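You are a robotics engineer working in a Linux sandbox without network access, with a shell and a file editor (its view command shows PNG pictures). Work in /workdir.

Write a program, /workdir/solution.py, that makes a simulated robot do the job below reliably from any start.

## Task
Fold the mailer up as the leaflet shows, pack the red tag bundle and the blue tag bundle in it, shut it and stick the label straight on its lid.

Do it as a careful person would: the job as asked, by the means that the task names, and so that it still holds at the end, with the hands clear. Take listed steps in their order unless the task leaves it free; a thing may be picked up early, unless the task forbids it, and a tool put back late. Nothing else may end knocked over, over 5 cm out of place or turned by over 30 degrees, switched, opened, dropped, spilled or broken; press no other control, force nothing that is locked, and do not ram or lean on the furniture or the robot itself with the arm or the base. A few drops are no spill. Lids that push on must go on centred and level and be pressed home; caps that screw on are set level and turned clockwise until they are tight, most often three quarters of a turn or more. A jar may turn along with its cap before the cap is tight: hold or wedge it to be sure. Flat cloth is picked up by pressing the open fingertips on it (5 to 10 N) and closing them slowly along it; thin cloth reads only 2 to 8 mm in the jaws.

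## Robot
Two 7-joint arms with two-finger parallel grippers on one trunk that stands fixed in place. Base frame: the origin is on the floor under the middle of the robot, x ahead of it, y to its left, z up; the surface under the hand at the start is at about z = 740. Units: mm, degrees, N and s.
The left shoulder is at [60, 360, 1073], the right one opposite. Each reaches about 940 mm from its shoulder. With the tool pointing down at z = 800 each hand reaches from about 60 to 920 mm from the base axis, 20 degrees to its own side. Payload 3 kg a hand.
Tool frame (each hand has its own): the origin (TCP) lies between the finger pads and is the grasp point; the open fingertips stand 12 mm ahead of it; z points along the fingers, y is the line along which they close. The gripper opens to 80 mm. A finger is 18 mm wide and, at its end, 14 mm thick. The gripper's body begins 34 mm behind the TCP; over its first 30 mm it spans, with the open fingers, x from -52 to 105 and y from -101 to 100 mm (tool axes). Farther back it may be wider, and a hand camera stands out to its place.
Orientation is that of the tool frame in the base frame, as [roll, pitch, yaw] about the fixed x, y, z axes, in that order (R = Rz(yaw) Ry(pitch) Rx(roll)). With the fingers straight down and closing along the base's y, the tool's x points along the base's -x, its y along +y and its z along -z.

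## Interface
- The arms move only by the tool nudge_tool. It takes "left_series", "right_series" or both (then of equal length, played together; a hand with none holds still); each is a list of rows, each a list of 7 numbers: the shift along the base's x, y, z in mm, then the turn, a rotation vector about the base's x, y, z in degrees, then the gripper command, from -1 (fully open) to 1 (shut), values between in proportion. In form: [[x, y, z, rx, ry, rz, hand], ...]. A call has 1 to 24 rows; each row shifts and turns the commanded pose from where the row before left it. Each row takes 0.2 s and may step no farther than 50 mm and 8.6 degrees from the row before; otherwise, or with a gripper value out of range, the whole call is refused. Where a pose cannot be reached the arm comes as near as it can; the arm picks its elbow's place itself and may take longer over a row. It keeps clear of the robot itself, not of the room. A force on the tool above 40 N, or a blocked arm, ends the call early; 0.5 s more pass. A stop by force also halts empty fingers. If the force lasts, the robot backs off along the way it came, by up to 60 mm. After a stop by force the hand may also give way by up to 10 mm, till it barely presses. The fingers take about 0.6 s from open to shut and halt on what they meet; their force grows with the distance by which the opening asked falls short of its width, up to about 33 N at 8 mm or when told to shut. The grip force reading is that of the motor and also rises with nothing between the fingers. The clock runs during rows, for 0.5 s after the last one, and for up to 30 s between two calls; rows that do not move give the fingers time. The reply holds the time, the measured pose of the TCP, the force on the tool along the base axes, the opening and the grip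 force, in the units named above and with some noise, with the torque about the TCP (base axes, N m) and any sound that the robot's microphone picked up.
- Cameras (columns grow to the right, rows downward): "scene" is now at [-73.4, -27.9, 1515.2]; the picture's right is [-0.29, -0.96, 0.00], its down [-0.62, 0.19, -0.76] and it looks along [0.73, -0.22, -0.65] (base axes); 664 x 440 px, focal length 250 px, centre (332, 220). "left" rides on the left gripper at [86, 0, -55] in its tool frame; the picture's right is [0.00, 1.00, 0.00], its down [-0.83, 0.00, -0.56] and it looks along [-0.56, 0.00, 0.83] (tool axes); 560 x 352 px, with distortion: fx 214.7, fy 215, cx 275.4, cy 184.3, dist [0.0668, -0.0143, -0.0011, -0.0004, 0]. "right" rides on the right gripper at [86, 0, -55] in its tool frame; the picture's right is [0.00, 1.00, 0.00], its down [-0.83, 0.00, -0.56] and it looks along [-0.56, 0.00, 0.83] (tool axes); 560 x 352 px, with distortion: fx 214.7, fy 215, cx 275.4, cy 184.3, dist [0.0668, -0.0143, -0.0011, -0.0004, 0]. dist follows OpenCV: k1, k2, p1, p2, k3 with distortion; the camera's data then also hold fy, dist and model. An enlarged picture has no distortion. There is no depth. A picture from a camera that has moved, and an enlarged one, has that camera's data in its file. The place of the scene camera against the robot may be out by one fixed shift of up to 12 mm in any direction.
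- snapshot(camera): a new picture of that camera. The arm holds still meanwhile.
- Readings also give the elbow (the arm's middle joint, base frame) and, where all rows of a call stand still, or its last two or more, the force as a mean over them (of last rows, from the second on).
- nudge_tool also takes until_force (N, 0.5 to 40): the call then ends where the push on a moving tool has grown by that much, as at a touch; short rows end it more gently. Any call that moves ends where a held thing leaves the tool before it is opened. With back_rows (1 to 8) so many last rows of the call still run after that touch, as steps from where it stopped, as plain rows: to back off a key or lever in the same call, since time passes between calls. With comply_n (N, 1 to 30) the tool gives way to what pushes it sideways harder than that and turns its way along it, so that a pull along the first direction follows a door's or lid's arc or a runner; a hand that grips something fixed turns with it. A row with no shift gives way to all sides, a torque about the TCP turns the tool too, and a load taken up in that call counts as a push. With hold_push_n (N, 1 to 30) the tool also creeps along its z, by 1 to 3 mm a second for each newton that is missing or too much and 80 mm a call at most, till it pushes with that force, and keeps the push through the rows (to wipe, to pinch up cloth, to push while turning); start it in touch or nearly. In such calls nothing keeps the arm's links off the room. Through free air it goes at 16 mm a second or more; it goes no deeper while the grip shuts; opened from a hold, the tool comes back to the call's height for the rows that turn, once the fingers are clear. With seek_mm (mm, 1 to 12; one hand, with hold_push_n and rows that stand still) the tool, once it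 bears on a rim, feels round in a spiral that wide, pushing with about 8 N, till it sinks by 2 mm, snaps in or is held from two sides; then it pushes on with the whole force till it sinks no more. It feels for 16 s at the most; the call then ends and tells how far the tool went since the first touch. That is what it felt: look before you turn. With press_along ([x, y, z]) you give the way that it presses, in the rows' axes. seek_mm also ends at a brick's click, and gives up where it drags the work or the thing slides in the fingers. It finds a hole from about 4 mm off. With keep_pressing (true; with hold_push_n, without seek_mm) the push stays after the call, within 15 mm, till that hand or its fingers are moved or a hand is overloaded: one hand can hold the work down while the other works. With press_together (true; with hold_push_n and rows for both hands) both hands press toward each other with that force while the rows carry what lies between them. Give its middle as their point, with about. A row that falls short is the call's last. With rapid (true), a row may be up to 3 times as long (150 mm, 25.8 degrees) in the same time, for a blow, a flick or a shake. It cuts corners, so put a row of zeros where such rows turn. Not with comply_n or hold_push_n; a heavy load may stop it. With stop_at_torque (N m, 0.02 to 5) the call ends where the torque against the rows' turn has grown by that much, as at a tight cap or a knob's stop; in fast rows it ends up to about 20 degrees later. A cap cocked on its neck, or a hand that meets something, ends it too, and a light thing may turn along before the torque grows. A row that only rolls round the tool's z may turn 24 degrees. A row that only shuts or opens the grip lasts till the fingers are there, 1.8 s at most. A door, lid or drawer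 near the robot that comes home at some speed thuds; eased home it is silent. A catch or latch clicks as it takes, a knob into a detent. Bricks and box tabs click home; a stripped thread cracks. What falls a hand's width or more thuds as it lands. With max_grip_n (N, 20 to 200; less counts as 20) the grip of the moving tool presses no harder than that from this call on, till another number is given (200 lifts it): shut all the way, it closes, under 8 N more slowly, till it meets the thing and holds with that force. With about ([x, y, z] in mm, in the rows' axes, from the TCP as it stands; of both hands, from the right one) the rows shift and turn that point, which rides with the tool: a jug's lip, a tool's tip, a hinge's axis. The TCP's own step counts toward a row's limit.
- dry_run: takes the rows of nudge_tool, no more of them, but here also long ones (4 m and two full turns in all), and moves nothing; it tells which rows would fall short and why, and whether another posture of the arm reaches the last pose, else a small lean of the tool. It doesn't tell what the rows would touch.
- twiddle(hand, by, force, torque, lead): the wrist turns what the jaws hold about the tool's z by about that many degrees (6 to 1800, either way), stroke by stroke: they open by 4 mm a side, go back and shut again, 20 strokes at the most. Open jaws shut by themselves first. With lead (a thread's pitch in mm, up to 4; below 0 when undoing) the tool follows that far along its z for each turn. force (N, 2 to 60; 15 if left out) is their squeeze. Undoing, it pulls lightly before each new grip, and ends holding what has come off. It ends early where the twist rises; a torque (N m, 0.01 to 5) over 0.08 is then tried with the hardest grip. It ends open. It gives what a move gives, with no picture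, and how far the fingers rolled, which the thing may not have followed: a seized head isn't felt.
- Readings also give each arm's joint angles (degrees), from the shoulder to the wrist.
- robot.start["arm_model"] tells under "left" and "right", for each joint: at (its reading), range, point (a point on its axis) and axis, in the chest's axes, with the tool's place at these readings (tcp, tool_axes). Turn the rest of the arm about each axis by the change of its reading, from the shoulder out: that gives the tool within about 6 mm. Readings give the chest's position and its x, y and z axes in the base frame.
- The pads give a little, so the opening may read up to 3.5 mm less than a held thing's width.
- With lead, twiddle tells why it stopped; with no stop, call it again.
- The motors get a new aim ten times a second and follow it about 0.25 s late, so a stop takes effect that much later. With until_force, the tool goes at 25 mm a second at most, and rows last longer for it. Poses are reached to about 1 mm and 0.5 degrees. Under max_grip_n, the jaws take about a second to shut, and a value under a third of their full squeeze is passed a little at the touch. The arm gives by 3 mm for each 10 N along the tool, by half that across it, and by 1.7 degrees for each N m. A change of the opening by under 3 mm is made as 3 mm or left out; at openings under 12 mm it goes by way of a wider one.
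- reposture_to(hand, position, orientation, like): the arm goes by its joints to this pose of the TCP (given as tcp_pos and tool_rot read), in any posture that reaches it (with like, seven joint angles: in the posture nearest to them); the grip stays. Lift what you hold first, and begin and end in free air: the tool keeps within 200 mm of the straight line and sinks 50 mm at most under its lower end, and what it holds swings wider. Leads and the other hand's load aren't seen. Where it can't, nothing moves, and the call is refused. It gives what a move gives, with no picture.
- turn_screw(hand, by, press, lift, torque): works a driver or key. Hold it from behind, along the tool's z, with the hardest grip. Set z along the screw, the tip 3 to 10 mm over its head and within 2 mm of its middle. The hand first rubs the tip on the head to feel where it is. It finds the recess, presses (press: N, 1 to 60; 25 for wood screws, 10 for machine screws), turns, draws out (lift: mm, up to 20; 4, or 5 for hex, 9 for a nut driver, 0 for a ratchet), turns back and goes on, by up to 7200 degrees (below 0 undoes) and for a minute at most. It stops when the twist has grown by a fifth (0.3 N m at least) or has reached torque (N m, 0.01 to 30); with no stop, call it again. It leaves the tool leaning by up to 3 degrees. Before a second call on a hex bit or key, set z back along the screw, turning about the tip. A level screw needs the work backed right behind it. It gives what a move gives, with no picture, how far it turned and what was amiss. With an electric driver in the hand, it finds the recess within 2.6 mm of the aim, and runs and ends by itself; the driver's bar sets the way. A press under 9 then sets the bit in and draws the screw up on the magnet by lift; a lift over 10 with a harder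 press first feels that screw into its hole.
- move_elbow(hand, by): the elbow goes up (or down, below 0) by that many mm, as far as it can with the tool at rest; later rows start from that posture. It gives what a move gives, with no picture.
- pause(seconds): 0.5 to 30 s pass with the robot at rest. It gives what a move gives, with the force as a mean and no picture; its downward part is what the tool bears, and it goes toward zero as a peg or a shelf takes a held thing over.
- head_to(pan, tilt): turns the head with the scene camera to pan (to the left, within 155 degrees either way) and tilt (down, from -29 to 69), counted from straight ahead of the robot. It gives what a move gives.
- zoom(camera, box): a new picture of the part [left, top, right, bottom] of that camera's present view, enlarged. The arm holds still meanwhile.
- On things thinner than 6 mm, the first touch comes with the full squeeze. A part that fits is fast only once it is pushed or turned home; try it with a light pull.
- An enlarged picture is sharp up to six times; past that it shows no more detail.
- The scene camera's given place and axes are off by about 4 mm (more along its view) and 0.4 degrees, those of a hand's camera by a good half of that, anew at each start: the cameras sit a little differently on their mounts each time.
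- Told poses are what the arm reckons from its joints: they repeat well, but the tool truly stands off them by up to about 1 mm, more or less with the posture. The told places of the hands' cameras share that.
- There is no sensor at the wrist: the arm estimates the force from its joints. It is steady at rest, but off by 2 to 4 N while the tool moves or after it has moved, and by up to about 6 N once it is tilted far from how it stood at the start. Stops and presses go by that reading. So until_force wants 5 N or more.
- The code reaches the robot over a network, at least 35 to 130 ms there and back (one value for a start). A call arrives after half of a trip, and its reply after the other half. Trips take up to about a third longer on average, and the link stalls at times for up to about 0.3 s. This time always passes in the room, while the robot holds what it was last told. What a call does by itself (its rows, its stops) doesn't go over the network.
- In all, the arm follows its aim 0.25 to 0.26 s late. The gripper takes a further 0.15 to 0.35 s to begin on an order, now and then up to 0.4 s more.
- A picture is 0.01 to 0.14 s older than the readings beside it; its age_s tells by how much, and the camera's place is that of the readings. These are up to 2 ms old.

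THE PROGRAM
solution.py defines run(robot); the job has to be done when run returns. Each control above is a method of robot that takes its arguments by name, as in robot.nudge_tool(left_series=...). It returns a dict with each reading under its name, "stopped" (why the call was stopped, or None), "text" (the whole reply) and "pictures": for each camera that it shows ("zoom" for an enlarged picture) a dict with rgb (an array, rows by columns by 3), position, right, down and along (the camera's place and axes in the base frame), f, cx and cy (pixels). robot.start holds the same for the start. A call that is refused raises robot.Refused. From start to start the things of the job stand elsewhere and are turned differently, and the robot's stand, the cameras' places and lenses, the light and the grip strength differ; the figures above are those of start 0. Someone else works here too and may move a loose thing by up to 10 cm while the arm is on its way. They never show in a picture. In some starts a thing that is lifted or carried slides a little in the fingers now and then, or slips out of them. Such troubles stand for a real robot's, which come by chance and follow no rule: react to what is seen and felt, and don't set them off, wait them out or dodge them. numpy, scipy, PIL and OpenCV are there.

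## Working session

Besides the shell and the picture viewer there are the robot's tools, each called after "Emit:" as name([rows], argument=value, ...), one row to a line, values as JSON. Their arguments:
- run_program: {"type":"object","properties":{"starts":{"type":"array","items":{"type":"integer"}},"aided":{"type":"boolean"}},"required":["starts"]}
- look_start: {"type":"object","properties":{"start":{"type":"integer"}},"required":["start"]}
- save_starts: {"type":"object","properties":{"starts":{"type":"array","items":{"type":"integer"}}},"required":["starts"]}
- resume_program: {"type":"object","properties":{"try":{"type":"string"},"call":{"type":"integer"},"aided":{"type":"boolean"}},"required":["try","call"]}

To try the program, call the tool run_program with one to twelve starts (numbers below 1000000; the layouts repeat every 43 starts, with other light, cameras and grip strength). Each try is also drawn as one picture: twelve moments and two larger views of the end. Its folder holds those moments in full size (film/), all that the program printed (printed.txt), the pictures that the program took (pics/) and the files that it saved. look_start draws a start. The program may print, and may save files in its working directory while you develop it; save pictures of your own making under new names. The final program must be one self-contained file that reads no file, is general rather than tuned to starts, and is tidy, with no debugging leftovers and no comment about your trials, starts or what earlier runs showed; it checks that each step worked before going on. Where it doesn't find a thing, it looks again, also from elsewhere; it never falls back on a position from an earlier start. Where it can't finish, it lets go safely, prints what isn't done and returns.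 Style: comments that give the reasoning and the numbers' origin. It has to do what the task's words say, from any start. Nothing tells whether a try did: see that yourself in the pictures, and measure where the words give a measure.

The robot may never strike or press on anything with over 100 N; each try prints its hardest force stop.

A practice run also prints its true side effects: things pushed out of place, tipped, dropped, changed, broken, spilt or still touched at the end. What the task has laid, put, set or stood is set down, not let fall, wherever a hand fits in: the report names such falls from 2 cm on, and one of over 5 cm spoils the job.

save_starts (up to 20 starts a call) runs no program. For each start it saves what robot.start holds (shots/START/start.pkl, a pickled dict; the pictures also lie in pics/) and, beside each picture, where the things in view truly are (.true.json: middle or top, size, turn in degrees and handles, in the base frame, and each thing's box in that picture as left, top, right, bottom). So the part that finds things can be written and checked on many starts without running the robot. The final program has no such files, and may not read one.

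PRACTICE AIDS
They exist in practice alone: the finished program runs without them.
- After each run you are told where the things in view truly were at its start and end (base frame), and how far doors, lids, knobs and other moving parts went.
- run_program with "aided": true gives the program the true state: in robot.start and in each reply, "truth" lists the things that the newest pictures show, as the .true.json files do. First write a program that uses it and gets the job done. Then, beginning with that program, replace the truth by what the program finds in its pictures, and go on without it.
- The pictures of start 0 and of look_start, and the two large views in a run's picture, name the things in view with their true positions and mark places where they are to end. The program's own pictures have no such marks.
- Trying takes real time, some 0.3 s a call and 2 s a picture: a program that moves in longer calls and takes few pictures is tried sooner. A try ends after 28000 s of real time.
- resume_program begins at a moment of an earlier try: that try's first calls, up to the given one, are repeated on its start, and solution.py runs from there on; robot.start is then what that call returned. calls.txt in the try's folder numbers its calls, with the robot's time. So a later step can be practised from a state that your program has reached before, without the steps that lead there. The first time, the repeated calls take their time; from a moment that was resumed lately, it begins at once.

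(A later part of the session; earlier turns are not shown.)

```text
truly, at the start (base frame, mm): mailer middle [531.0, -202.0, 741.0], turned -71.0 degrees; red tag bundle middle [472.0, 177.0, 748.0], turned -171.0 degrees; mailer inside top [534.0, -200.0, 743.0], turned -71.0 degrees; blue tag bundle middle [695.0, 124.0, 748.0], turned 130.0 degrees; label middle [686.0, -556.0, 815.0], turned -75.0 degrees; mailer right front ear middle [490.0, -331.0, 741.0], turned to -0.0 degrees (shut 90.0, open 0.0); mailer right inner wall middle [590.0, -372.0, 741.0], turned to 0.0 degrees (shut 90.0, open 0.0); mailer right wall top middle [580.0, -342.0, 741.0], turned to 0.0 degrees (shut 90.0, open 0.0); mailer right outer wall middle [569.0, -312.0, 741.0], turned to -0.0 degrees (shut 90.0, open 0.0); mailer front wall middle [453.0, -229.0, 741.0], turned to 0.0 degrees (shut 90.0, open 0.0); mailer right back ear middle [643.0, -277.0, 741.0], turned to 0.0 degrees (shut 90.0, open 0.0); mailer left inner wall middle [471.0, -32.0, 741.0], turned to 0.0 degrees (shut 90.0, open 0.0); label feeder middle [725.0, -545.0, 777.0], turned -75.0 degrees; mailer left wall top middle [481.0, -61.0, 741.0], turned to 0.0 degrees (shut 90.0, open 0.0); mailer left back ear middle [571.0, -72.0, 741.0], turned to 0.0 degrees (shut 90.0, open 0.0); mailer left outer wall middle [492.0, -91.0, 741.0], turned to -0.0 degrees (shut 90.0, open 0.0)
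truly, at the end (base frame, mm): mailer middle [607.0, -61.0, 741.0], turned -107.0 degrees; red tag bundle middle [601.0, -90.0, 751.0], turned 161.0 degrees; mailer inside top [610.0, -62.0, 743.0], turned -107.0 degrees; blue tag bundle middle [620.0, -33.0, 751.0], turned 163.0 degrees; label middle [600.0, -77.0, 798.0], turned -108.0 degrees; hole punch middle [535.0, 520.0, 770.0], turned -90.0 degrees; hole punch middle [580.0, 520.0, 770.0], turned -90.0 degrees; hole punch middle [625.0, 520.0, 770.0], turned -90.0 degrees; stripper plate middle [590.0, 425.0, 756.0], turned 0.0 degrees; punch block middle [625.0, 520.0, 762.0], turned -90.0 degrees; stop pin middle [670.0, 520.0, 788.0], turned -90.0 degrees; plate rest middle [590.0, 386.0, 746.0], turned -90.0 degrees; head plate middle [590.0, 347.0, 758.0], turned 0.0 degrees; mailer right wall top middle [581.0, -142.0, 799.0], turned to 90.5 degrees (shut 90.0, open 0.0); stop pin middle [715.0, 520.0, 788.0], turned -90.0 degrees; mailer right outer wall middle [580.0, -146.0, 770.0], turned to 89.5 degrees (shut 90.0, open 0.0)
truly, parts that move: mailer right front ear turns from 90 (shut) to 0 (open) degrees: -0 at the start, -48.9 to 151.3 on the way, 89.5 at the end; mailer right inner wall turns from 90 (shut) to 0 (open) degrees: 0 at the start, -1 to 108.9 on the way, 88.8 at the end; mailer right wall top turns from 90 (shut) to 0 (open) degrees: 0 at the start, -1.3 to 96.3 on the way, 90.5 at the end; mailer right outer wall turns from 90 (shut) to 0 (open) degrees: -0 at the start, -4.8 to 90.4 on the way, 89.5 at the end; mailer front wall turns from 90 (shut) to 0 (open) degrees: 0 at the start, 0 to 154.6 on the way, 89.4 at the end; mailer right back ear turns from 90 (shut) to 0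 (open) degrees: 0 at the start, -7.9 to 142.9 on the way, 89.5 at the end; mailer left inner wall turns from 90 (shut) to 0 (open) degrees: 0 at the start, -1 to 99.8 on the way, 89.1 at the end; mailer left wall top turns from 90 (shut) to 0 (open) degrees: 0 at the start, -1.3 to 99.4 on the way, 90.2 at the end

start 571: the program ran to its end; ended at 751 s after 370 calls; force stops 0; side effects: none; picture: runs/248_start571/film.png
truly, at the start (base frame, mm): mailer middle [640.0, -126.0, 741.0], turned -131.0 degrees; red tag bundle middle [571.0, 217.0, 748.0], turned 125.0 degrees; mailer inside top [643.0, -129.0, 743.0], turned -131.0 degrees; blue tag bundle middle [614.0, 117.0, 748.0], turned 2.0 degrees; mailer right inner wall middle [523.0, -263.0, 741.0], turned to 0.0 degrees (shut 90.0, open 0.0); mailer right wall top middle [543.0, -239.0, 741.0], turned to 0.0 degrees (shut 90.0, open 0.0); mailer right outer wall middle [564.0, -215.0, 741.0], turned to -0.0 degrees (shut 90.0, open 0.0); mailer right front ear middle [508.0, -156.0, 741.0], turned to -0.0 degrees (shut 90.0, open 0.0); mailer right back ear middle [631.0, -261.0, 741.0], turned to 0.0 degrees (shut 90.0, open 0.0); mailer front wall middle [578.0, -72.0, 741.0], turned to 0.0 degrees (shut 90.0, open 0.0); mailer right lid wing middle [701.0, -307.0, 741.0], turned to 0.0 degrees (shut 90.0, open 0.0); mailer left front ear middle [649.0, 9.0, 741.0], turned to -0.0 degrees (shut 90.0, open 0.0); mailer back wall middle [703.0, -180.0, 741.0], turned to -0.0 degrees (shut 90.0, open 0.0); mailer left inner wall middle [757.0, 11.0, 741.0], turned to 0.0 degrees (shut 90.0, open 0.0); mailer left wall top middle [737.0, -13.0, 741.0], turned to 0.0 degrees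 (shut 90.0, open 0.0); mailer lid middle [764.0, -233.0, 741.0], turned to -0.0 degrees (shut 90.0, open 0.0)
truly, at the end (base frame, mm): mailer middle [583.0, -52.0, 741.0], turned -111.0 degrees; red tag bundle middle [575.0, -83.0, 751.0], turned 158.0 degrees; mailer inside top [587.0, -54.0, 743.0], turned -111.0 degrees; blue tag bundle middle [597.0, -29.0, 751.0], turned -22.0 degrees; label middle [577.0, -72.0, 799.0], turned -111.0 degrees; hole punch middle [635.0, 620.0, 770.0], turned -90.0 degrees; mailer right wall top middle [552.0, -132.0, 799.0], turned to 88.0 degrees (shut 90.0, open 0.0); head plate middle [690.0, 447.0, 758.0], turned 0.0 degrees; stripper plate middle [690.0, 525.0, 756.0], turned 0.0 degrees; hole punch middle [680.0, 620.0, 770.0], turned -90.0 degrees; mailer right outer wall middle [551.0, -135.0, 770.0], turned to 89.5 degrees (shut 90.0, open 0.0); plate rest middle [690.0, 486.0, 746.0], turned -90.0 degrees; mailer right lid wing middle [555.0, -125.0, 775.0], turned to 88.9 degrees (shut 90.0, open 0.0); mailer right back ear middle [580.0, -143.0, 768.0], turned to 89.5 degrees (shut 90.0, open 0.0); mailer right inner wall middle [553.0, -128.0, 771.0], turned to 91.3 degrees (shut 90.0, open 0.0); mailer right front ear middle [523.0, -121.0, 769.0], turned to 89.5 degrees (shut 90.0, open 0.0)
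truly, parts that move: mailer right inner wall turns from 90 (shut) to 0 (open) degrees: 0 at the start, -2.3 to 104.6 on the way, 91.3 at the end; mailer right wall top turns from 90 (shut) to 0 (open) degrees: 0 at the start, -2.7 to 91.4 on the way, 88 at the end; mailer right outer wall turns from 90 (shut) to 0 (open) degrees: -0 at the start, -6 to 90.4 on the way, 89.5 at the end; mailer right front ear turns from 90 (shut) to 0 (open) degrees: -0 at the start, -64.8 to 141.3 on the way, 89.5 at the end; mailer right back ear turns from 90 (shut) to 0 (open) degrees: 0 at the start, -7.4 to 139.1 on the way, 89.5 at the end; mailer front wall turns from 90 (shut) to 0 (open) degrees: 0 at the start, 0 to 159.1 on the way, 89.3 at the end; mailer right lid wing turns from 90 (shut) to 0 (open) degrees: 0 at the start, -1.3 to 154.8 on the way, 88.9 at the end; mailer left front ear turns from 90 (shut) to 0 (open) degrees: -0 at the start, -64.8 to 151.6 on the way, 89.5 at the end

start 572: the program ran to its end; ended at 733 s after 355 calls; force stops 1, the hardest at 40 N; side effects: none; picture: runs/248_start572/film.png
truly, at the start (base frame, mm): mailer middle [601.0, -265.0, 741.0], turned -90.0 degrees; red tag bundle middle [561.0, 92.0, 748.0], turned 62.0 degrees; mailer inside top [605.0, -265.0, 743.0], turned -90.0 degrees; blue tag bundle middle [674.0, 244.0, 748.0], turned -38.0 degrees; label middle [753.0, -452.0, 815.0], turned -121.0 degrees; mailer right front ear middle [520.0, -373.0, 741.0], turned to -0.0 degrees (shut 90.0, open 0.0); mailer right outer wall middle [601.0, -382.0, 741.0], turned to -0.0 degrees (shut 90.0, open 0.0); mailer front wall middle [519.0, -265.0, 741.0], turned to 0.0 degrees (shut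 90.0, open 0.0); mailer right wall top middle [601.0, -414.0, 741.0], turned to 0.0 degrees (shut 90.0, open 0.0); mailer left inner wall middle [602.0, -85.0, 741.0], turned to 0.0 degrees (shut 90.0, open 0.0); mailer right inner wall middle [600.0, -445.0, 741.0], turned to 0.0 degrees (shut 90.0, open 0.0); mailer left wall top middle [602.0, -116.0, 741.0], turned to 0.0 degrees (shut 90.0, open 0.0); mailer left front ear middle [521.0, -156.0, 741.0], turned to -0.0 degrees (shut 90.0, open 0.0); mailer right back ear middle [682.0, -374.0, 741.0], turned to 0.0 degrees (shut 90.0, open 0.0); mailer left outer wall middle [602.0, -148.0, 741.0], turned to -0.0 degrees (shut 90.0, open 0.0); mailer back wall middle [684.0, -266.0, 741.0], turned to -0.0 degrees (shut 90.0, open 0.0)
truly, at the end (base frame, mm): mailer middle [595.0, -56.0, 741.0], turned -109.0 degrees; red tag bundle middle [590.0, -87.0, 751.0], turned 161.0 degrees; mailer inside top [599.0, -58.0, 743.0], turned -109.0 degrees; blue tag bundle middle [610.0, -30.0, 751.0], turned -19.0 degrees; label middle [588.0, -77.0, 798.0], turned -108.0 degrees; hole punch middle [635.0, 520.0, 770.0], turned -90.0 degrees; hole punch middle [680.0, 520.0, 770.0], turned -90.0 degrees; mailer right wall top middle [567.0, -137.0, 799.0], turned to 89.7 degrees (shut 90.0, open 0.0); stripper plate middle [690.0, 425.0, 756.0], turned 0.0 degrees; mailer right outer wall middle [566.0, -140.0, 770.0], turned to 89.5 degrees (shut 90.0, open 0.0); hole punch middle [725.0, 520.0, 770.0], turned -90.0 degrees; mailer right front ear middle [538.0, -127.0, 769.0], turned to 89.5 degrees (shut 90.0, open 0.0); mailer right lid wing middle [570.0, -130.0, 775.0], turned to 88.9 degrees (shut 90.0, open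 0.0); mailer right inner wall middle [568.0, -133.0, 771.0], turned to 89.6 degrees (shut 90.0, open 0.0); mailer right back ear middle [595.0, -146.0, 768.0], turned to 89.5 degrees (shut 90.0, open 0.0); plate rest middle [690.0, 386.0, 746.0], turned -90.0 degrees
truly, parts that move: mailer right front ear turns from 90 (shut) to 0 (open) degrees: -0 at the start, -65 to 142.1 on the way, 89.5 at the end; mailer right outer wall turns from 90 (shut) to 0 (open) degrees: -0 at the start, -5 to 90.4 on the way, 89.5 at the end; mailer front wall turns from 90 (shut) to 0 (open) degrees: 0 at the start, 0 to 159.3 on the way, 89.4 at the end; mailer right wall top turns from 90 (shut) to 0 (open) degrees: 0 at the start, -2.1 to 93.2 on the way, 89.7 at the end; mailer left inner wall turns from 90 (shut) to 0 (open) degrees: 0 at the start, -2.2 to 111.1 on the way, 88.5 at the end; mailer right inner wall turns from 90 (shut) to 0 (open) degrees: 0 at the start, -1.7 to 102.6 on the way, 89.6 at the end; mailer left wall top turns from 90 (shut) to 0 (open) degrees: 0 at the start, -2.7 to 99.3 on the way, 90.7 at the end; mailer left front ear turns from 90 (shut) to 0 (open) degrees: -0 at the start, -65 to 156.3 on the way, 89.5 at the end

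start 573: the program ran to its end; ended at 759 s after 373 calls; force stops 0; side effects: none; picture: runs/248_start573/film.png
truly, at the start (base frame, mm): mailer middle [596.0, -138.0, 741.0], turned 42.0 degrees; red tag bundle middle [702.0, 124.0, 748.0], turned 107.0 degrees; mailer inside top [594.0, -135.0, 743.0], turned 42.0 degrees; blue tag bundle middle [470.0, 173.0, 748.0], turned -55.0 degrees; label middle [474.0, -522.0, 815.0], turned -96.0 degrees; mailer right lid wing middle [558.0, 49.0, 741.0], turned to 0.0 degrees (shut 90.0, open 0.0); mailer right back ear middle [622.0, -5.0, 741.0], turned to 0.0 degrees (shut 90.0, open 0.0); mailer tuck flap middle [434.0, 40.0, 741.0], turned to -0.0 degrees (shut 90.0, open 0.0); mailer left inner wall middle [464.0, -260.0, 741.0], turned to 0.0 degrees (shut 90.0, open 0.0); mailer left wall top middle [487.0, -238.0, 741.0], turned to 0.0 degrees (shut 90.0, open 0.0); mailer lid middle [486.0, -17.0, 741.0], turned to -0.0 degrees (shut 90.0, open 0.0); mailer left outer wall middle [510.0, -217.0, 741.0], turned to -0.0 degrees (shut 90.0, open 0.0); mailer left front ear middle [571.0, -271.0, 741.0], turned to -0.0 degrees (shut 90.0, open 0.0); mailer back wall middle [541.0, -77.0, 741.0], turned to -0.0 degrees (shut 90.0, open 0.0); mailer left back ear middle [462.0, -151.0, 741.0], turned to 0.0 degrees (shut 90.0, open 0.0); mailer right inner wall middle [729.0, -16.0, 741.0], turned to 0.0 degrees (shut 90.0, open 0.0)
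truly, at the end (base frame, mm): mailer middle [609.0, -63.0, 741.0], turned -110.0 degrees; red tag bundle middle [601.0, -92.0, 751.0], turned 159.0 degrees; mailer inside top [613.0, -64.0, 743.0], turned -110.0 degrees; blue tag bundle middle [623.0, -35.0, 751.0], turned -21.0 degrees; label middle [602.0, -83.0, 798.0], turned -109.0 degrees; hole punch middle [535.0, 570.0, 770.0], turned -90.0 degrees; hole punch middle [580.0, 570.0, 770.0], turned -90.0 degrees; stripper plate middle [590.0, 475.0, 756.0], turned 0.0 degrees; label feeder middle [514.0, -527.0, 777.0], turned -96.0 degrees; head plate middle [590.0, 397.0, 758.0], turned 0.0 degrees; hole punch middle [625.0, 570.0, 770.0], turned -90.0 degrees; plate rest middle [590.0, 436.0, 746.0], turned -90.0 degrees; punch block middle [625.0, 570.0, 762.0], turned -90.0 degrees; stop pin middle [670.0, 570.0, 788.0], turned -90.0 degrees; mailer right wall top middle [580.0, -143.0, 799.0], turned to 89.3 degrees (shut 90.0, open 0.0); stop pin middle [715.0, 570.0, 788.0], turned -90.0 degrees
truly, parts that move: mailer right lid wing turns from 90 (shut) to 0 (open) degrees: 0 at the start, -1.3 to 155.8 on the way, 88.9 at the end; mailer right back ear turns from 90 (shut) to 0 (open) degrees: 0 at the start, -7.8 to 138 on the way, 89.5 at the end; mailer tuck flap turns from 90 (shut) to 0 (open) degrees: -0 at the start, -15.7 to 121.6 on the way, 88 at the end; mailer left inner wall turns from 90 (shut) to 0 (open) degrees: 0 at the start, -2.7 to 100 on the way, 90.2 at the end; mailer left wall top turns from 90 (shut) to 0 (open) degrees: 0 at the start, -3.2 to 99.2 on the way, 89.1 at the end; mailer lid turns from 90 (shut) to 0 (open) degrees: -0 at the start, -46.1 to 91.5 on the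 way, 91.5 at the end; mailer left outer wall turns from 90 (shut) to 0 (open) degrees: -0 at the start, -6.5 to 90.5 on the way, 89.5 at the end; mailer left front ear turns from 90 (shut) to 0 (open) degrees: -0 at the start, -69.1 to 153 on the way, 89.5 at the end

start 574: the program ran to its end; ended at 728 s after 354 calls; force stops 0; side effects: none; picture: runs/248_start574/film.png
truly, at the start (base frame, mm): mailer middle [495.0, -106.0, 741.0], turned -112.0 degrees; red tag bundle middle [471.0, 216.0, 748.0], turned -68.0 degrees; mailer inside top [499.0, -107.0, 743.0], turned -112.0 degrees; blue tag bundle middle [621.0, 164.0, 748.0], turned -43.0 degrees; label middle [668.0, -434.0, 815.0], turned -115.0 degrees; mailer left inner wall middle [562.0, 62.0, 741.0], turned to 0.0 degrees (shut 90.0, open 0.0); mailer left wall top middle [550.0, 33.0, 741.0], turned to 0.0 degrees (shut 90.0, open 0.0); mailer left front ear middle [460.0, 25.0, 741.0], turned to -0.0 degrees (shut 90.0, open 0.0); mailer left outer wall middle [539.0, 3.0, 741.0], turned to -0.0 degrees (shut 90.0, open 0.0); mailer right back ear middle [531.0, -236.0, 741.0], turned to 0.0 degrees (shut 90.0, open 0.0); mailer right lid wing middle [612.0, -257.0, 741.0], turned to 0.0 degrees (shut 90.0, open 0.0); mailer right outer wall middle [452.0, -214.0, 741.0], turned to -0.0 degrees (shut 90.0, open 0.0); mailer right wall top middle [441.0, -244.0, 741.0], turned to 0.0 degrees (shut 90.0, open 0.0); mailer right inner wall middle [429.0, -273.0, 741.0], turned to 0.0 degrees (shut 90.0, open 0.0); mailer left back ear middle [611.0, -34.0, 741.0], turned to 0.0 degrees (shut 90.0, open 0.0); mailer back wall middle [572.0, -136.0, 741.0], turned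 to -0.0 degrees (shut 90.0, open 0.0)
truly, at the end (base frame, mm): mailer middle [533.0, -51.0, 741.0], turned -110.0 degrees; red tag bundle middle [526.0, -82.0, 751.0], turned -21.0 degrees; mailer inside top [537.0, -53.0, 743.0], turned -110.0 degrees; blue tag bundle middle [547.0, -25.0, 751.0], turned -20.0 degrees; label middle [526.0, -72.0, 798.0], turned -111.0 degrees; head plate middle [540.0, 447.0, 758.0], turned 0.0 degrees; stripper plate middle [540.0, 525.0, 756.0], turned 0.0 degrees; plate rest middle [540.0, 486.0, 746.0], turned -90.0 degrees; hole punch middle [575.0, 620.0, 770.0], turned -90.0 degrees; stop pin middle [620.0, 620.0, 788.0], turned -90.0 degrees; punch block middle [575.0, 620.0, 762.0], turned -90.0 degrees; mailer right wall top middle [504.0, -131.0, 799.0], turned to 88.3 degrees (shut 90.0, open 0.0); stop pin middle [665.0, 620.0, 788.0], turned -90.0 degrees; mailer right outer wall middle [503.0, -135.0, 770.0], turned to 89.5 degrees (shut 90.0, open 0.0); mailer right back ear middle [532.0, -142.0, 768.0], turned to 89.5 degrees (shut 90.0, open 0.0); mailer right lid wing middle [507.0, -124.0, 775.0], turned to 88.9 degrees (shut 90.0, open 0.0)
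truly, parts that move: mailer left inner wall turns from 90 (shut) to 0 (open) degrees: 0 at the start, -2.5 to 100.3 on the way, 89.1 at the end; mailer left wall top turns from 90 (shut) to 0 (open) degrees: 0 at the start, -3 to 99.2 on the way, 90.2 at the end; mailer left front ear turns from 90 (shut) to 0 (open) degrees: -0 at the start, -74 to 149.2 on the way, 89.5 at the end; mailer left outer wall turns from 90 (shut) to 0 (open) degrees: -0 at the start, -6.2 to 90.4 on the way, 89.5 at the end; mailer right back ear turns from 90 (shut) to 0 (open) degrees: 0 at the start, -6.3 to 138 on the way, 89.5 at the end; mailer right lid wing turns from 90 (shut) to 0 (open) degrees: 0 at the start, -1.3 to 157.6 on the way, 88.9 at the end; mailer right outer wall turns from 90 (shut) to 0 (open) degrees: -0 at the start, -5.8 to 90.4 on the way, 89.5 at the end; mailer right wall top turns from 90 (shut) to 0 (open) degrees: 0 at the start, -2.4 to 95.9 on the way, 88.3 at the end

start 575: the program ran to its end; ended at 754 s after 367 calls; force stops 0; side effects: none; picture: runs/248_start575/film.png
truly, at the start (base frame, mm): mailer middle [454.0, -128.0, 741.0], turned -113.0 degrees; red tag bundle middle [639.0, 157.0, 748.0], turned -139.0 degrees; mailer inside top [458.0, -129.0, 743.0], turned -113.0 degrees; blue tag bundle middle [460.0, 121.0, 748.0], turned -161.0 degrees; label middle [579.0, -456.0, 815.0], turned -55.0 degrees; label feeder middle [612.0, -433.0, 777.0], turned -55.0 degrees; mailer right lid wing middle [567.0, -282.0, 741.0], turned to 0.0 degrees (shut 90.0, open 0.0); mailer right back ear middle [486.0, -259.0, 741.0], turned to 0.0 degrees (shut 90.0, open 0.0); mailer lid middle [605.0, -191.0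, 741.0], turned to -0.0 degrees (shut 90.0, open 0.0); mailer tuck flap middle [676.0, -222.0, 741.0], turned to -0.0 degrees (shut 90.0, open 0.0); mailer back wall middle [530.0, -160.0, 741.0], turned to -0.0 degrees (shut 90.0, open 0.0); mailer right wall top middle [396.0, -265.0, 741.0], turned to 0.0 degrees (shut 90.0, open 0.0); mailer right outer wall middle [408.0, -235.0, 741.0], turned to -0.0 degrees (shut 90.0, open 0.0); mailer right inner wall middle [384.0, -294.0, 741.0], turned to 0.0 degrees (shut 90.0, open 0.0); mailer left lid wing middle [643.0, -102.0, 741.0], turned to 0.0 degrees (shut 90.0, open 0.0); mailer left inner wall middle [524.0, 38.0, 741.0], turned to 0.0 degrees (shut 90.0, open 0.0)
truly, at the end (base frame, mm): mailer middle [574.0, -55.0, 741.0], turned -114.0 degrees; red tag bundle middle [566.0, -85.0, 751.0], turned -22.0 degrees; mailer inside top [578.0, -56.0, 743.0], turned -114.0 degrees; blue tag bundle middle [591.0, -31.0, 751.0], turned 156.0 degrees; label middle [567.0, -73.0, 798.0], turned -114.0 degrees; hole punch middle [530.0, 570.0, 770.0], turned -90.0 degrees; stripper plate middle [540.0, 475.0, 756.0], turned 0.0 degrees; hole punch middle [575.0, 570.0, 770.0], turned -90.0 degrees; head plate middle [540.0, 397.0, 758.0], turned 0.0 degrees; plate rest middle [540.0, 436.0, 746.0], turned -90.0 degrees; label feeder middle [612.0, -433.0, 777.0], turned -55.0 degrees; stop pin middle [620.0, 570.0, 788.0], turned -90.0 degrees; punch block middle [575.0, 570.0, 762.0], turned -90.0 degrees; stop pin middle [665.0, 570.0, 788.0], turned -90.0 degrees; mailer right wall top middle [539.0, -133.0, 798.0], turned to 90.6 degrees (shut 90.0, open 0.0); mailer right outer wall middle [538.0, -136.0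, 770.0], turned to 89.5 degrees (shut 90.0, open 0.0)
truly, parts that move: mailer right lid wing turns from 90 (shut) to 0 (open) degrees: 0 at the start, -0.8 to 156.8 on the way, 88.9 at the end; mailer right back ear turns from 90 (shut) to 0 (open) degrees: 0 at the start, -4.7 to 141.2 on the way, 89.5 at the end; mailer lid turns from 90 (shut) to 0 (open) degrees: -0 at the start, -46.7 to 91.5 on the way, 91.5 at the end; mailer tuck flap turns from 90 (shut) to 0 (open) degrees: -0 at the start, -9.3 to 117.7 on the way, 88 at the end; mailer back wall turns from 90 (shut) to 0 (open) degrees: -0 at the start, -0 to 91.3 on the way, 91 at the end; mailer right wall top turns from 90 (shut) to 0 (open) degrees: 0 at the start, -1.5 to 99.1 on the way, 90.6 at the end; mailer right outer wall turns from 90 (shut) to 0 (open) degrees: -0 at the start, -14.3 to 90.4 on the way, 89.5 at the end; mailer right inner wall turns from 90 (shut) to 0 (open) degrees: 0 at the start, -1.2 to 98.6 on the way, 88.7 at the end

start 576: the program ran to its end; ended at 824 s after 393 calls; force stops 0; side effects: none; picture: runs/248_start576/film.png
truly, at the start (base frame, mm): mailer middle [592.0, -167.0, 741.0], turned -101.0 degrees; red tag bundle middle [693.0, 151.0, 748.0], turned 84.0 degrees; mailer inside top [596.0, -168.0, 743.0], turned -101.0 degrees; blue tag bundle middle [815.0, -2.0, 748.0], turned 145.0 degrees; label middle [795.0, -522.0, 815.0], turned -74.0 degrees; mailer right inner wall middle [558.0, -344.0, 741.0], turned to 0.0 degrees (shut 90.0, open 0.0); mailer right wall top middle [564.0, -313.0, 741.0], turned to 0.0 degrees (shut 90.0, open 0.0); mailer right outer wall middle [570.0, -282.0, 741.0], turned to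 -0.0 degrees (shut 90.0, open 0.0); mailer right front ear middle [492.0, -258.0, 741.0], turned to -0.0 degrees (shut 90.0, open 0.0); mailer right back ear middle [651.0, -289.0, 741.0], turned to 0.0 degrees (shut 90.0, open 0.0); mailer right lid wing middle [735.0, -294.0, 741.0], turned to 0.0 degrees (shut 90.0, open 0.0); mailer front wall middle [512.0, -151.0, 741.0], turned to 0.0 degrees (shut 90.0, open 0.0); mailer back wall middle [673.0, -183.0, 741.0], turned to -0.0 degrees (shut 90.0, open 0.0); mailer left inner wall middle [626.0, 10.0, 741.0], turned to 0.0 degrees (shut 90.0, open 0.0); mailer left wall top middle [620.0, -21.0, 741.0], turned to 0.0 degrees (shut 90.0, open 0.0); mailer left front ear middle [533.0, -45.0, 741.0], turned to -0.0 degrees (shut 90.0, open 0.0)
truly, at the end (base frame, mm): mailer middle [589.0, -53.0, 741.0], turned -110.0 degrees; red tag bundle middle [582.0, -83.0, 751.0], turned 160.0 degrees; blue tag bundle middle [603.0, -27.0, 751.0], turned 160.0 degrees; label middle [583.0, -75.0, 798.0], turned -110.0 degrees; hole punch middle [635.0, 520.0, 770.0], turned -90.0 degrees; hole punch middle [680.0, 520.0, 770.0], turned -90.0 degrees; mailer right wall top middle [559.0, -133.0, 799.0], turned to 85.9 degrees (shut 90.0, open 0.0); stripper plate middle [690.0, 425.0, 756.0], turned 0.0 degrees; hole punch middle [725.0, 520.0, 770.0], turned -90.0 degrees; mailer right outer wall middle [558.0, -136.0, 770.0], turned to 89.5 degrees (shut 90.0, open 0.0); mailer right lid wing middle [563.0, -126.0, 775.0], turned to 88.9 degrees (shut 90.0, open 0.0); mailer right inner wall middle [560.0, -129.0, 771.0], turned to 93.3 degrees (shut 90.0, open 0.0); plate rest middle [690.0, 386.0, 746.0], turned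 -90.0 degrees; head plate middle [690.0, 347.0, 758.0], turned 0.0 degrees; punch block middle [725.0, 520.0, 762.0], turned -90.0 degrees; stop pin middle [770.0, 520.0, 788.0], turned -90.0 degrees
truly, parts that move: mailer right inner wall turns from 90 (shut) to 0 (open) degrees: 0 at the start, -2 to 104.8 on the way, 93.3 at the end; mailer right wall top turns from 90 (shut) to 0 (open) degrees: 0 at the start, -2.4 to 95.7 on the way, 85.9 at the end; mailer right outer wall turns from 90 (shut) to 0 (open) degrees: -0 at the start, -5.7 to 90.4 on the way, 89.5 at the end; mailer right front ear turns from 90 (shut) to 0 (open) degrees: -0 at the start, -57.3 to 148.2 on the way, 89.5 at the end; mailer right back ear turns from 90 (shut) to 0 (open) degrees: 0 at the start, -7.9 to 139.1 on the way, 89.5 at the end; mailer right lid wing turns from 90 (shut) to 0 (open) degrees: 0 at the start, -1.3 to 157.2 on the way, 88.9 at the end; mailer front wall turns from 90 (shut) to 0 (open) degrees: 0 at the start, 0 to 157 on the way, 89.3 at the end; mailer back wall turns from 90 (shut) to 0 (open) degrees: -0 at the start, -0 to 91.3 on the way, 91 at the end

start 577: the program ran to its end; ended at 411 s after 193 calls; force stops 0; side effects: none; picture: runs/248_start577/film.png
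truly, at the start (base frame, mm): mailer middle [502.0, -82.0, 741.0], turned -65.0 degrees; red tag bundle middle [694.0, 129.0, 748.0], turned -178.0 degrees; mailer inside top [505.0, -80.0, 743.0], turned -65.0 degrees; blue tag bundle middle [525.0, 309.0, 748.0], turned -39.0 degrees; label middle [539.0, -425.0, 815.0], turned -73.0 degrees; mailer left lid wing middle [610.0, 75.0, 741.0], turned to 0.0 degrees (shut 90.0, open 0.0); label feeder middle [578.0, -413.0, 777.0], turned -73.0 degrees; mailer right inner wall middle [577.0, -246.0, 741.0], turned to 0.0 degrees (shut 90.0, open 0.0); mailer right wall top middle [564.0, -217.0, 741.0], turned to 0.0 degrees (shut 90.0, open 0.0); mailer tuck flap middle [721.0, 18.0, 741.0], turned to -0.0 degrees (shut 90.0, open 0.0); mailer left back ear middle [530.0, 51.0, 741.0], turned to 0.0 degrees (shut 90.0, open 0.0); mailer right outer wall middle [551.0, -188.0, 741.0], turned to -0.0 degrees (shut 90.0, open 0.0); mailer lid middle [650.0, -14.0, 741.0], turned to -0.0 degrees (shut 90.0, open 0.0); mailer right back ear middle [621.0, -147.0, 741.0], turned to 0.0 degrees (shut 90.0, open 0.0); mailer right front ear middle [473.0, -214.0, 741.0], turned to -0.0 degrees (shut 90.0, open 0.0); mailer back wall middle [577.0, -47.0, 741.0], turned to -0.0 degrees (shut 90.0, open 0.0)
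truly, at the end (base frame, mm): mailer middle [569.0, -52.0, 741.0], turned -108.0 degrees; red tag bundle middle [434.0, 378.0, 748.0], turned 90.0 degrees; mailer inside top [573.0, -54.0, 743.0], turned -108.0 degrees; blue tag bundle middle [434.0, 485.0, 748.0], turned -90.0 degrees; label middle [539.0, -425.0, 815.0], turned -73.0 degrees; mailer tuck flap middle [616.0, -67.0, 928.0], turned to -2.2 degrees (shut 90.0, open 0.0); mailer right lid wing middle [589.0, -161.0, 852.0], turned to -1.3 degrees (shut 90.0, open 0.0); mailer left lid wing middle [649.0, 25.0, 852.0], turned to -1.3 degrees (shut 90.0, open 0.0); mailer lid middle [619.0, -68.0, 851.0], turned to 3.1 degrees (shut 90.0, open 0.0); mailer left inner wall middle [600.0, 44.0, 808.0], turned to 66.9 degrees (shut 90.0, open 0.0); mailer right wall top middle [543.0, -133.0, 799.0], turned to 90.3 degrees (shut 90.0, open 0.0); mailer left wall top middle [607.0, 66.0, 790.0], turned to 29.3 degrees (shut 90.0, open 0.0); mailer left front ear middle [567.0, 39.0, 769.0], turned to 87.5 degrees (shut 90.0, open 0.0); mailer right back ear middle [572.0, -143.0, 769.0], turned to 89.5 degrees (shut 90.0, open 0.0); mailer left back ear middle [625.0, 21.0, 769.0], turned to 86.1 degrees (shut 90.0, open 0.0); mailer right inner wall middle [544.0, -130.0, 770.0], turned to 89.0 degrees (shut 90.0, open 0.0)
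truly, parts that move: mailer left lid wing turns from 90 (shut) to 0 (open) degrees: 0 at the start, -1.3 to 0.1 on the way, -1.3 at the end; mailer right inner wall turns from 90 (shut) to 0 (open) degrees: 0 at the start, -1.7 to 98.9 on the way, 89 at the end; mailer right wall top turns from 90 (shut) to 0 (open) degrees: 0 at the start, -2.1 to 98.3 on the way, 90.3 at the end; mailer tuck flap turns from 90 (shut) to 0 (open) degrees: -0 at the start, -16.2 to 8.7 on the way, -2.2 at the end; mailer left back ear turns from 90 (shut) to 0 (open) degrees: 0 at the start, -1.2 to 141.3 on the way, 86.1 at the end; mailer right outer wall turns from 90 (shut) to 0 (open) degrees: -0 at the start, -5.2 to 90.4 on the way, 89.5 at the end; mailer lid turns from 90 (shut) to 0 (open) degrees: -0 at the start, -0.8 to 15.4 on the way, 3.1 at the end; mailer right back ear turns from 90 (shut) to 0 (open) degrees: 0 at the start, -6.5 to 140.1 on the way, 89.5 at the end
Stopped: the left inner wall does not go down. Not done: the left wall, the lid's wings, the tuck flap, packing the bundles, shutting the lid, the label.

start 578: the program ran to its end; ended at 745 s after 355 calls; force stops 0; side effects: none; picture: runs/248_start578/film.png
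truly, at the start (base frame, mm): mailer middle [513.0, -108.0, 741.0], turned -99.0 degrees; red tag bundle middle [701.0, 250.0, 748.0], turned -53.0 degrees; mailer inside top [517.0, -108.0, 743.0], turned -99.0 degrees; blue tag bundle middle [696.0, 105.0, 748.0], turned 29.0 degrees; label middle [675.0, -418.0, 815.0], turned -94.0 degrees; mailer right inner wall middle [484.0, -285.0, 741.0], turned to 0.0 degrees (shut 90.0, open 0.0); mailer right wall top middle [489.0, -254.0, 741.0], turned to 0.0 degrees (shut 90.0, open 0.0); mailer right outer wall middle [494.0, -223.0, 741.0], turned to -0.0 degrees (shut 90.0, open 0.0); mailer right front ear middle [415.0, -202.0, 741.0], turned to -0.0 degrees (shut 90.0, open 0.0); mailer right back ear middle [576.0, -228.0, 741.0], turned to 0.0 degrees (shut 90.0, open 0.0); mailer left inner wall middle [542.0, 70.0, 741.0], turned to 0.0 degrees (shut 90.0, open 0.0); mailer left wall top middle [537.0, 39.0, 741.0], turned to 0.0 degrees (shut 90.0, open 0.0); mailer front wall middle [432.0, -94.0, 741.0], turned to 0.0 degrees (shut 90.0, open 0.0); mailer left outer wall middle [532.0, 8.0, 741.0], turned to -0.0 degrees (shut 90.0, open 0.0); mailer right lid wing middle [659.0, -230.0, 741.0], turned to 0.0 degrees (shut 90.0, open 0.0); mailer back wall middle [594.0, -121.0, 741.0], turned to -0.0 degrees (shut 90.0, open 0.0)
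truly, at the end (base frame, mm): mailer middle [601.0, -55.0, 741.0], turned -109.0 degrees; red tag bundle middle [598.0, -84.0, 751.0], turned -19.0 degrees; mailer inside top [605.0, -56.0, 743.0], turned -109.0 degrees; blue tag bundle middle [617.0, -28.0, 751.0], turned 162.0 degrees; label middle [594.0, -75.0, 798.0], turned -109.0 degrees; head plate middle [590.0, 447.0, 758.0], turned 0.0 degrees; stripper plate middle [590.0, 525.0, 756.0], turned 0.0 degrees; plate rest middle [590.0, 486.0, 746.0], turned -90.0 degrees; hole punch middle [625.0, 620.0, 770.0], turned -90.0 degrees; punch block middle [625.0, 620.0, 762.0], turned -90.0 degrees; stop pin middle [670.0, 620.0, 788.0], turned -90.0 degrees; mailer right wall top middle [574.0, -136.0, 799.0], turned to 89.7 degrees (shut 90.0, open 0.0); label feeder middle [716.0, -420.0, 777.0], turned -94.0 degrees; mailer right outer wall middle [573.0, -139.0, 770.0], turned to 89.5 degrees (shut 90.0, open 0.0); mailer right front ear middle [545.0, -126.0, 769.0], turned to 89.5 degrees (shut 90.0, open 0.0); mailer right lid wing middle [577.0, -128.0, 775.0], turned to 88.9 degrees (shut 90.0, open 0.0)
truly, parts that move: mailer right inner wall turns from 90 (shut) to 0 (open) degrees: 0 at the start, -1.3 to 101.3 on the way, 89.6 at the end; mailer right wall top turns from 90 (shut) to 0 (open) degrees: 0 at the start, -1.6 to 94.5 on the way, 89.7 at the end; mailer right outer wall turns from 90 (shut) to 0 (open) degrees: -0 at the start, -4.4 to 90.4 on the way, 89.5 at the end; mailer right front ear turns from 90 (shut) to 0 (open) degrees: -0 at the start, -68.6 to 141.4 on the way, 89.5 at the end; mailer right back ear turns from 90 (shut) to 0 (open) degrees: 0 at the start, -8.7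 to 138.1 on the way, 89.5 at the end; mailer left inner wall turns from 90 (shut) to 0 (open) degrees: 0 at the start, -1.7 to 100.4 on the way, 88.9 at the end; mailer left wall top turns from 90 (shut) to 0 (open) degrees: 0 at the start, -2.1 to 99.3 on the way, 90.3 at the end; mailer front wall turns from 90 (shut) to 0 (open) degrees: 0 at the start, 0 to 160.1 on the way, 89.3 at the end
```

```bash
cd /workdir; for d in runs/248_start*; do echo "$d: $(cat $d/printed.txt)"; done; python3 dev/lastpics.py t248.png runs/248_start*; tail -50 runs/248_start577/calls.txt | cut -c1-200; grep -n "def roll_side" -B2 -A75 src/e_job.py
```

```text
runs/248_start567: 
runs/248_start568: 
runs/248_start569: 
runs/248_start570: 
runs/248_start571: 
runs/248_start572: 
runs/248_start573: 
runs/248_start574: 
runs/248_start575: 
runs/248_start576: 
runs/248_start577: Stopped: the left inner wall does not go down. Not done: the left wall, the lid's wings, the tuck flap, packing the bundles, shutting the lid, the label.
runs/248_start578: 
144 288.5 s nudge_tool
145 290.1 s nudge_tool
146 293.4 s nudge_tool
147 296.8 s nudge_tool
148 297.8 s nudge_tool
149 299.8 s nudge_tool
150 301.6 s nudge_tool
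151 305.2 s nudge_tool
152 307.8 s nudge_tool
153 309.6 s nudge_tool
154 312.8 s nudge_tool
155 312.9 s snapshot
156 314.8 s reposture_to
157 316.0 s nudge_tool
158 316.1 s snapshot
159 320.0 s nudge_tool
160 322.2 s nudge_tool
161 322.3 s snapshot
162 324.7 s reposture_to
163 326.7 s nudge_tool
164 328.0 s nudge_tool
165 333.4 s nudge_tool
166 334.6 s nudge_tool
167 339.2 s pause
168 342.2 s nudge_tool
169 346.6 s nudge_tool
170 348.9 s nudge_tool
171 353.8 s nudge_tool
172 356.6 s nudge_tool
173 360.2 s pause
174 363.3 s nudge_tool
175 366.5 s nudge_tool
176 366.6 s snapshot
177 369.3 s reposture_to
178 370.9 s nudge_tool
179 372.7 s nudge_tool
180 375.1 s nudge_tool
181 378.8 s nudge_tool
182 382.4 s pause
183 384.5 s nudge_tool
184 387.7 s nudge_tool
185 387.8 s snapshot
186 391.2 s nudge_tool
187 392.4 s nudge_tool
188 397.9 s nudge_tool
189 398.7 s nudge_tool
190 402.5 s nudge_tool
191 404.1 s nudge_tool
192 408.7 s nudge_tool
193 411.3 s nudge_tool
741-        raise Trouble(f'the {hand} side flap does not come up')
742-
743:    def roll_side(self, hand):
744-        """Stand the flap up and roll its inner wall over the ears."""
745-        arms, box, s = self.arms, self.box, SIDE[hand]
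746-        section = Section(box(WIDTH * s, -8), box.way(-s, 0), box.way(0, -1))
747-        back = 25 + FINGER      # the inner finger's back does the pushing
748-
749-        def push(fold, out=0):
750-            # The jaws open only on the way up, which keeps the low side of the hand in from the feeder.
751-            u = -104 * cos(fold) - HALF_CARD * sin(fold) - np.interp(fold, (35, 75), (14, 0)) - out
752-            opening = np.interp(fold, (42, 70), (14, 50))
753-            return section.pose(u, HALF_CARD + 104 * sin(fold), -30, opening, opening / 2 + FINGER, TIP, pitch=8)
754-
755-        def over(fold):
756-            radius = np.interp(fold, (0, 90), (47, 58))
757-            u, h = radius * sin(fold) - HALF_CARD * cos(fold), RIM + radius * cos(fold) + HALF_CARD * sin(fold)
758-            roll, pitch = np.interp(fold, (0, 80), (-30, 0)), np.interp(fold, (40, 90), (8, 4))
759-            return section.pose(u, h, roll, 50, back, TIP, pitch)
760-
761-        # The outer finger's face stands at u while the inner one sweeps the inner wall down.
762-        astride = lambda u, z, opening: section.pose(u, z, 0, opening, -opening / 2, TIP, pitch=4)
763-        arms.go(hand, push(38, 16).raised(70))
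764-        arms.settle(hand, push(38, 16))
765-        arms.go(hand, [push(fold) for fold in steps(34, 90, 5)] + [over(fold) for fold in steps(0, 90, 7)])
766-        arms.go(hand, [astride(-5, 42, 50), astride(-3, 42, 50), astride(-3, 24, 50)], step=4)
767-        arms.go(hand, [astride(-2, 20, 38)] * 2 + [astride(-2, 18, 26)] * 3)
768-        if arms.opening(hand) > 30:
769-            raise Trouble(f'the {hand} inner wall does not go down')
770-
771-    def lock_side(self, hand):
772-        """Press the inner wall's two tabs into the floor, with the jaws still astride the wall."""
773-        arms, box = self.arms, self.box
774-        # Here z is the height of the palm, which meets the wall's top at 61 mm and presses with 20 N at 48.
775-        home = lambda z, opening: wall_grip(box, hand, opening, z - PALM)
776-        # The slots leave the tabs 1.4 mm of play, and under a load the tabs do not slide. So the jaws shut to
777-        # centre the wall, set the tabs over the slots with an opening near 10 mm, and only then does the palm press.
778-        # The jaws meet an opening to within a millimetre, hence the several tries.
779-        arms.heard = ''
780-        for opening in (10.2, 0, 10.8, 9.8, 11.4) * 2:
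781-            arms.go(hand, [home(63, 0)] * 4 + [home(63, 15)] * 3 + [home(63, opening)] * 5)
782-            with contextlib.suppress(Trouble):      # tabs that stand on the floor stop the press
783-                arms.go(hand, [home(z, opening) for z in (60, 57, 55, 53, 51, 50, 50)]
784-                        + [home(z, 14) for z in (50, 50, 50, 49.5, 49, 48, 48)], until_force=35)
785-            arms.go(hand, [home(z, 14) for z in (58, 63)])
786-            if arms.heard.count('click') >= 2:
787-                break
788-        else:
789-            raise Trouble(f"the {hand} wall's tabs do not click into the floor")
790-        arms.go(hand, [home(66, 24)] * 3 + [wall_grip(box, hand, 24)])
791-        self.folds.update({f'{hand} {name}': 90 for name in ('outer', 'top', 'inner', 'front ear', 'back ear')})
792-
793-    def leave_tuck(self, hand):
794-        held = self.arms.aim[hand].opened(40)
795-        clear = held.backed(50)
796-        self.arms.go(hand, [held] * 3 + [clear, clear.shifted(self.box.way(150 * SIDE[hand], 0, 20))])
797-
798-    def put_back(self, **loose):
799-        """Find the open box from above and, if it has been moved, put it where both arms can work on it."""
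800-        for hand in HANDS:
801-            self.rest(hand)
802-        for _ in range(3):
803-            self.look_down('right', **loose)
804-            if self.box.gap(self.stations()[2]) < 30 or self.folds['lid'] > 10:     # a lowered lid bars the grip
805-                self.arms.go('right', self.over_flap('right', 290))
806-                return
807-            self.carry_box(self.stations()[2])
808-        raise Trouble('the box does not stay in its place')
809-
810-    def take_tuck(self, hand):
811-        arms = self.arms
812-        for _ in range(3):
813-            # The flap is pinched where it stands, or the box would slide; pressed down, it can be drawn upright.
814-            lean = self.folds['back'] + self.folds['lid'] - 91.5
815-            at = holder(self.box, hand, 60, 1).shifted(self.box.way(0, -(LID + 40) * sin(np.clip(lean, -5, 8))))
816-            arms.swing_to(hand, at.backed(50).shifted(self.box.way(60 * SIDE[hand], 0, 10)), AT_TUCK)
817-            arms.go(hand, [at.backed(50)] * 2)
818-            if self.box.gap(self.stations()[2]) < 30 and self.unmoved(hand):
```

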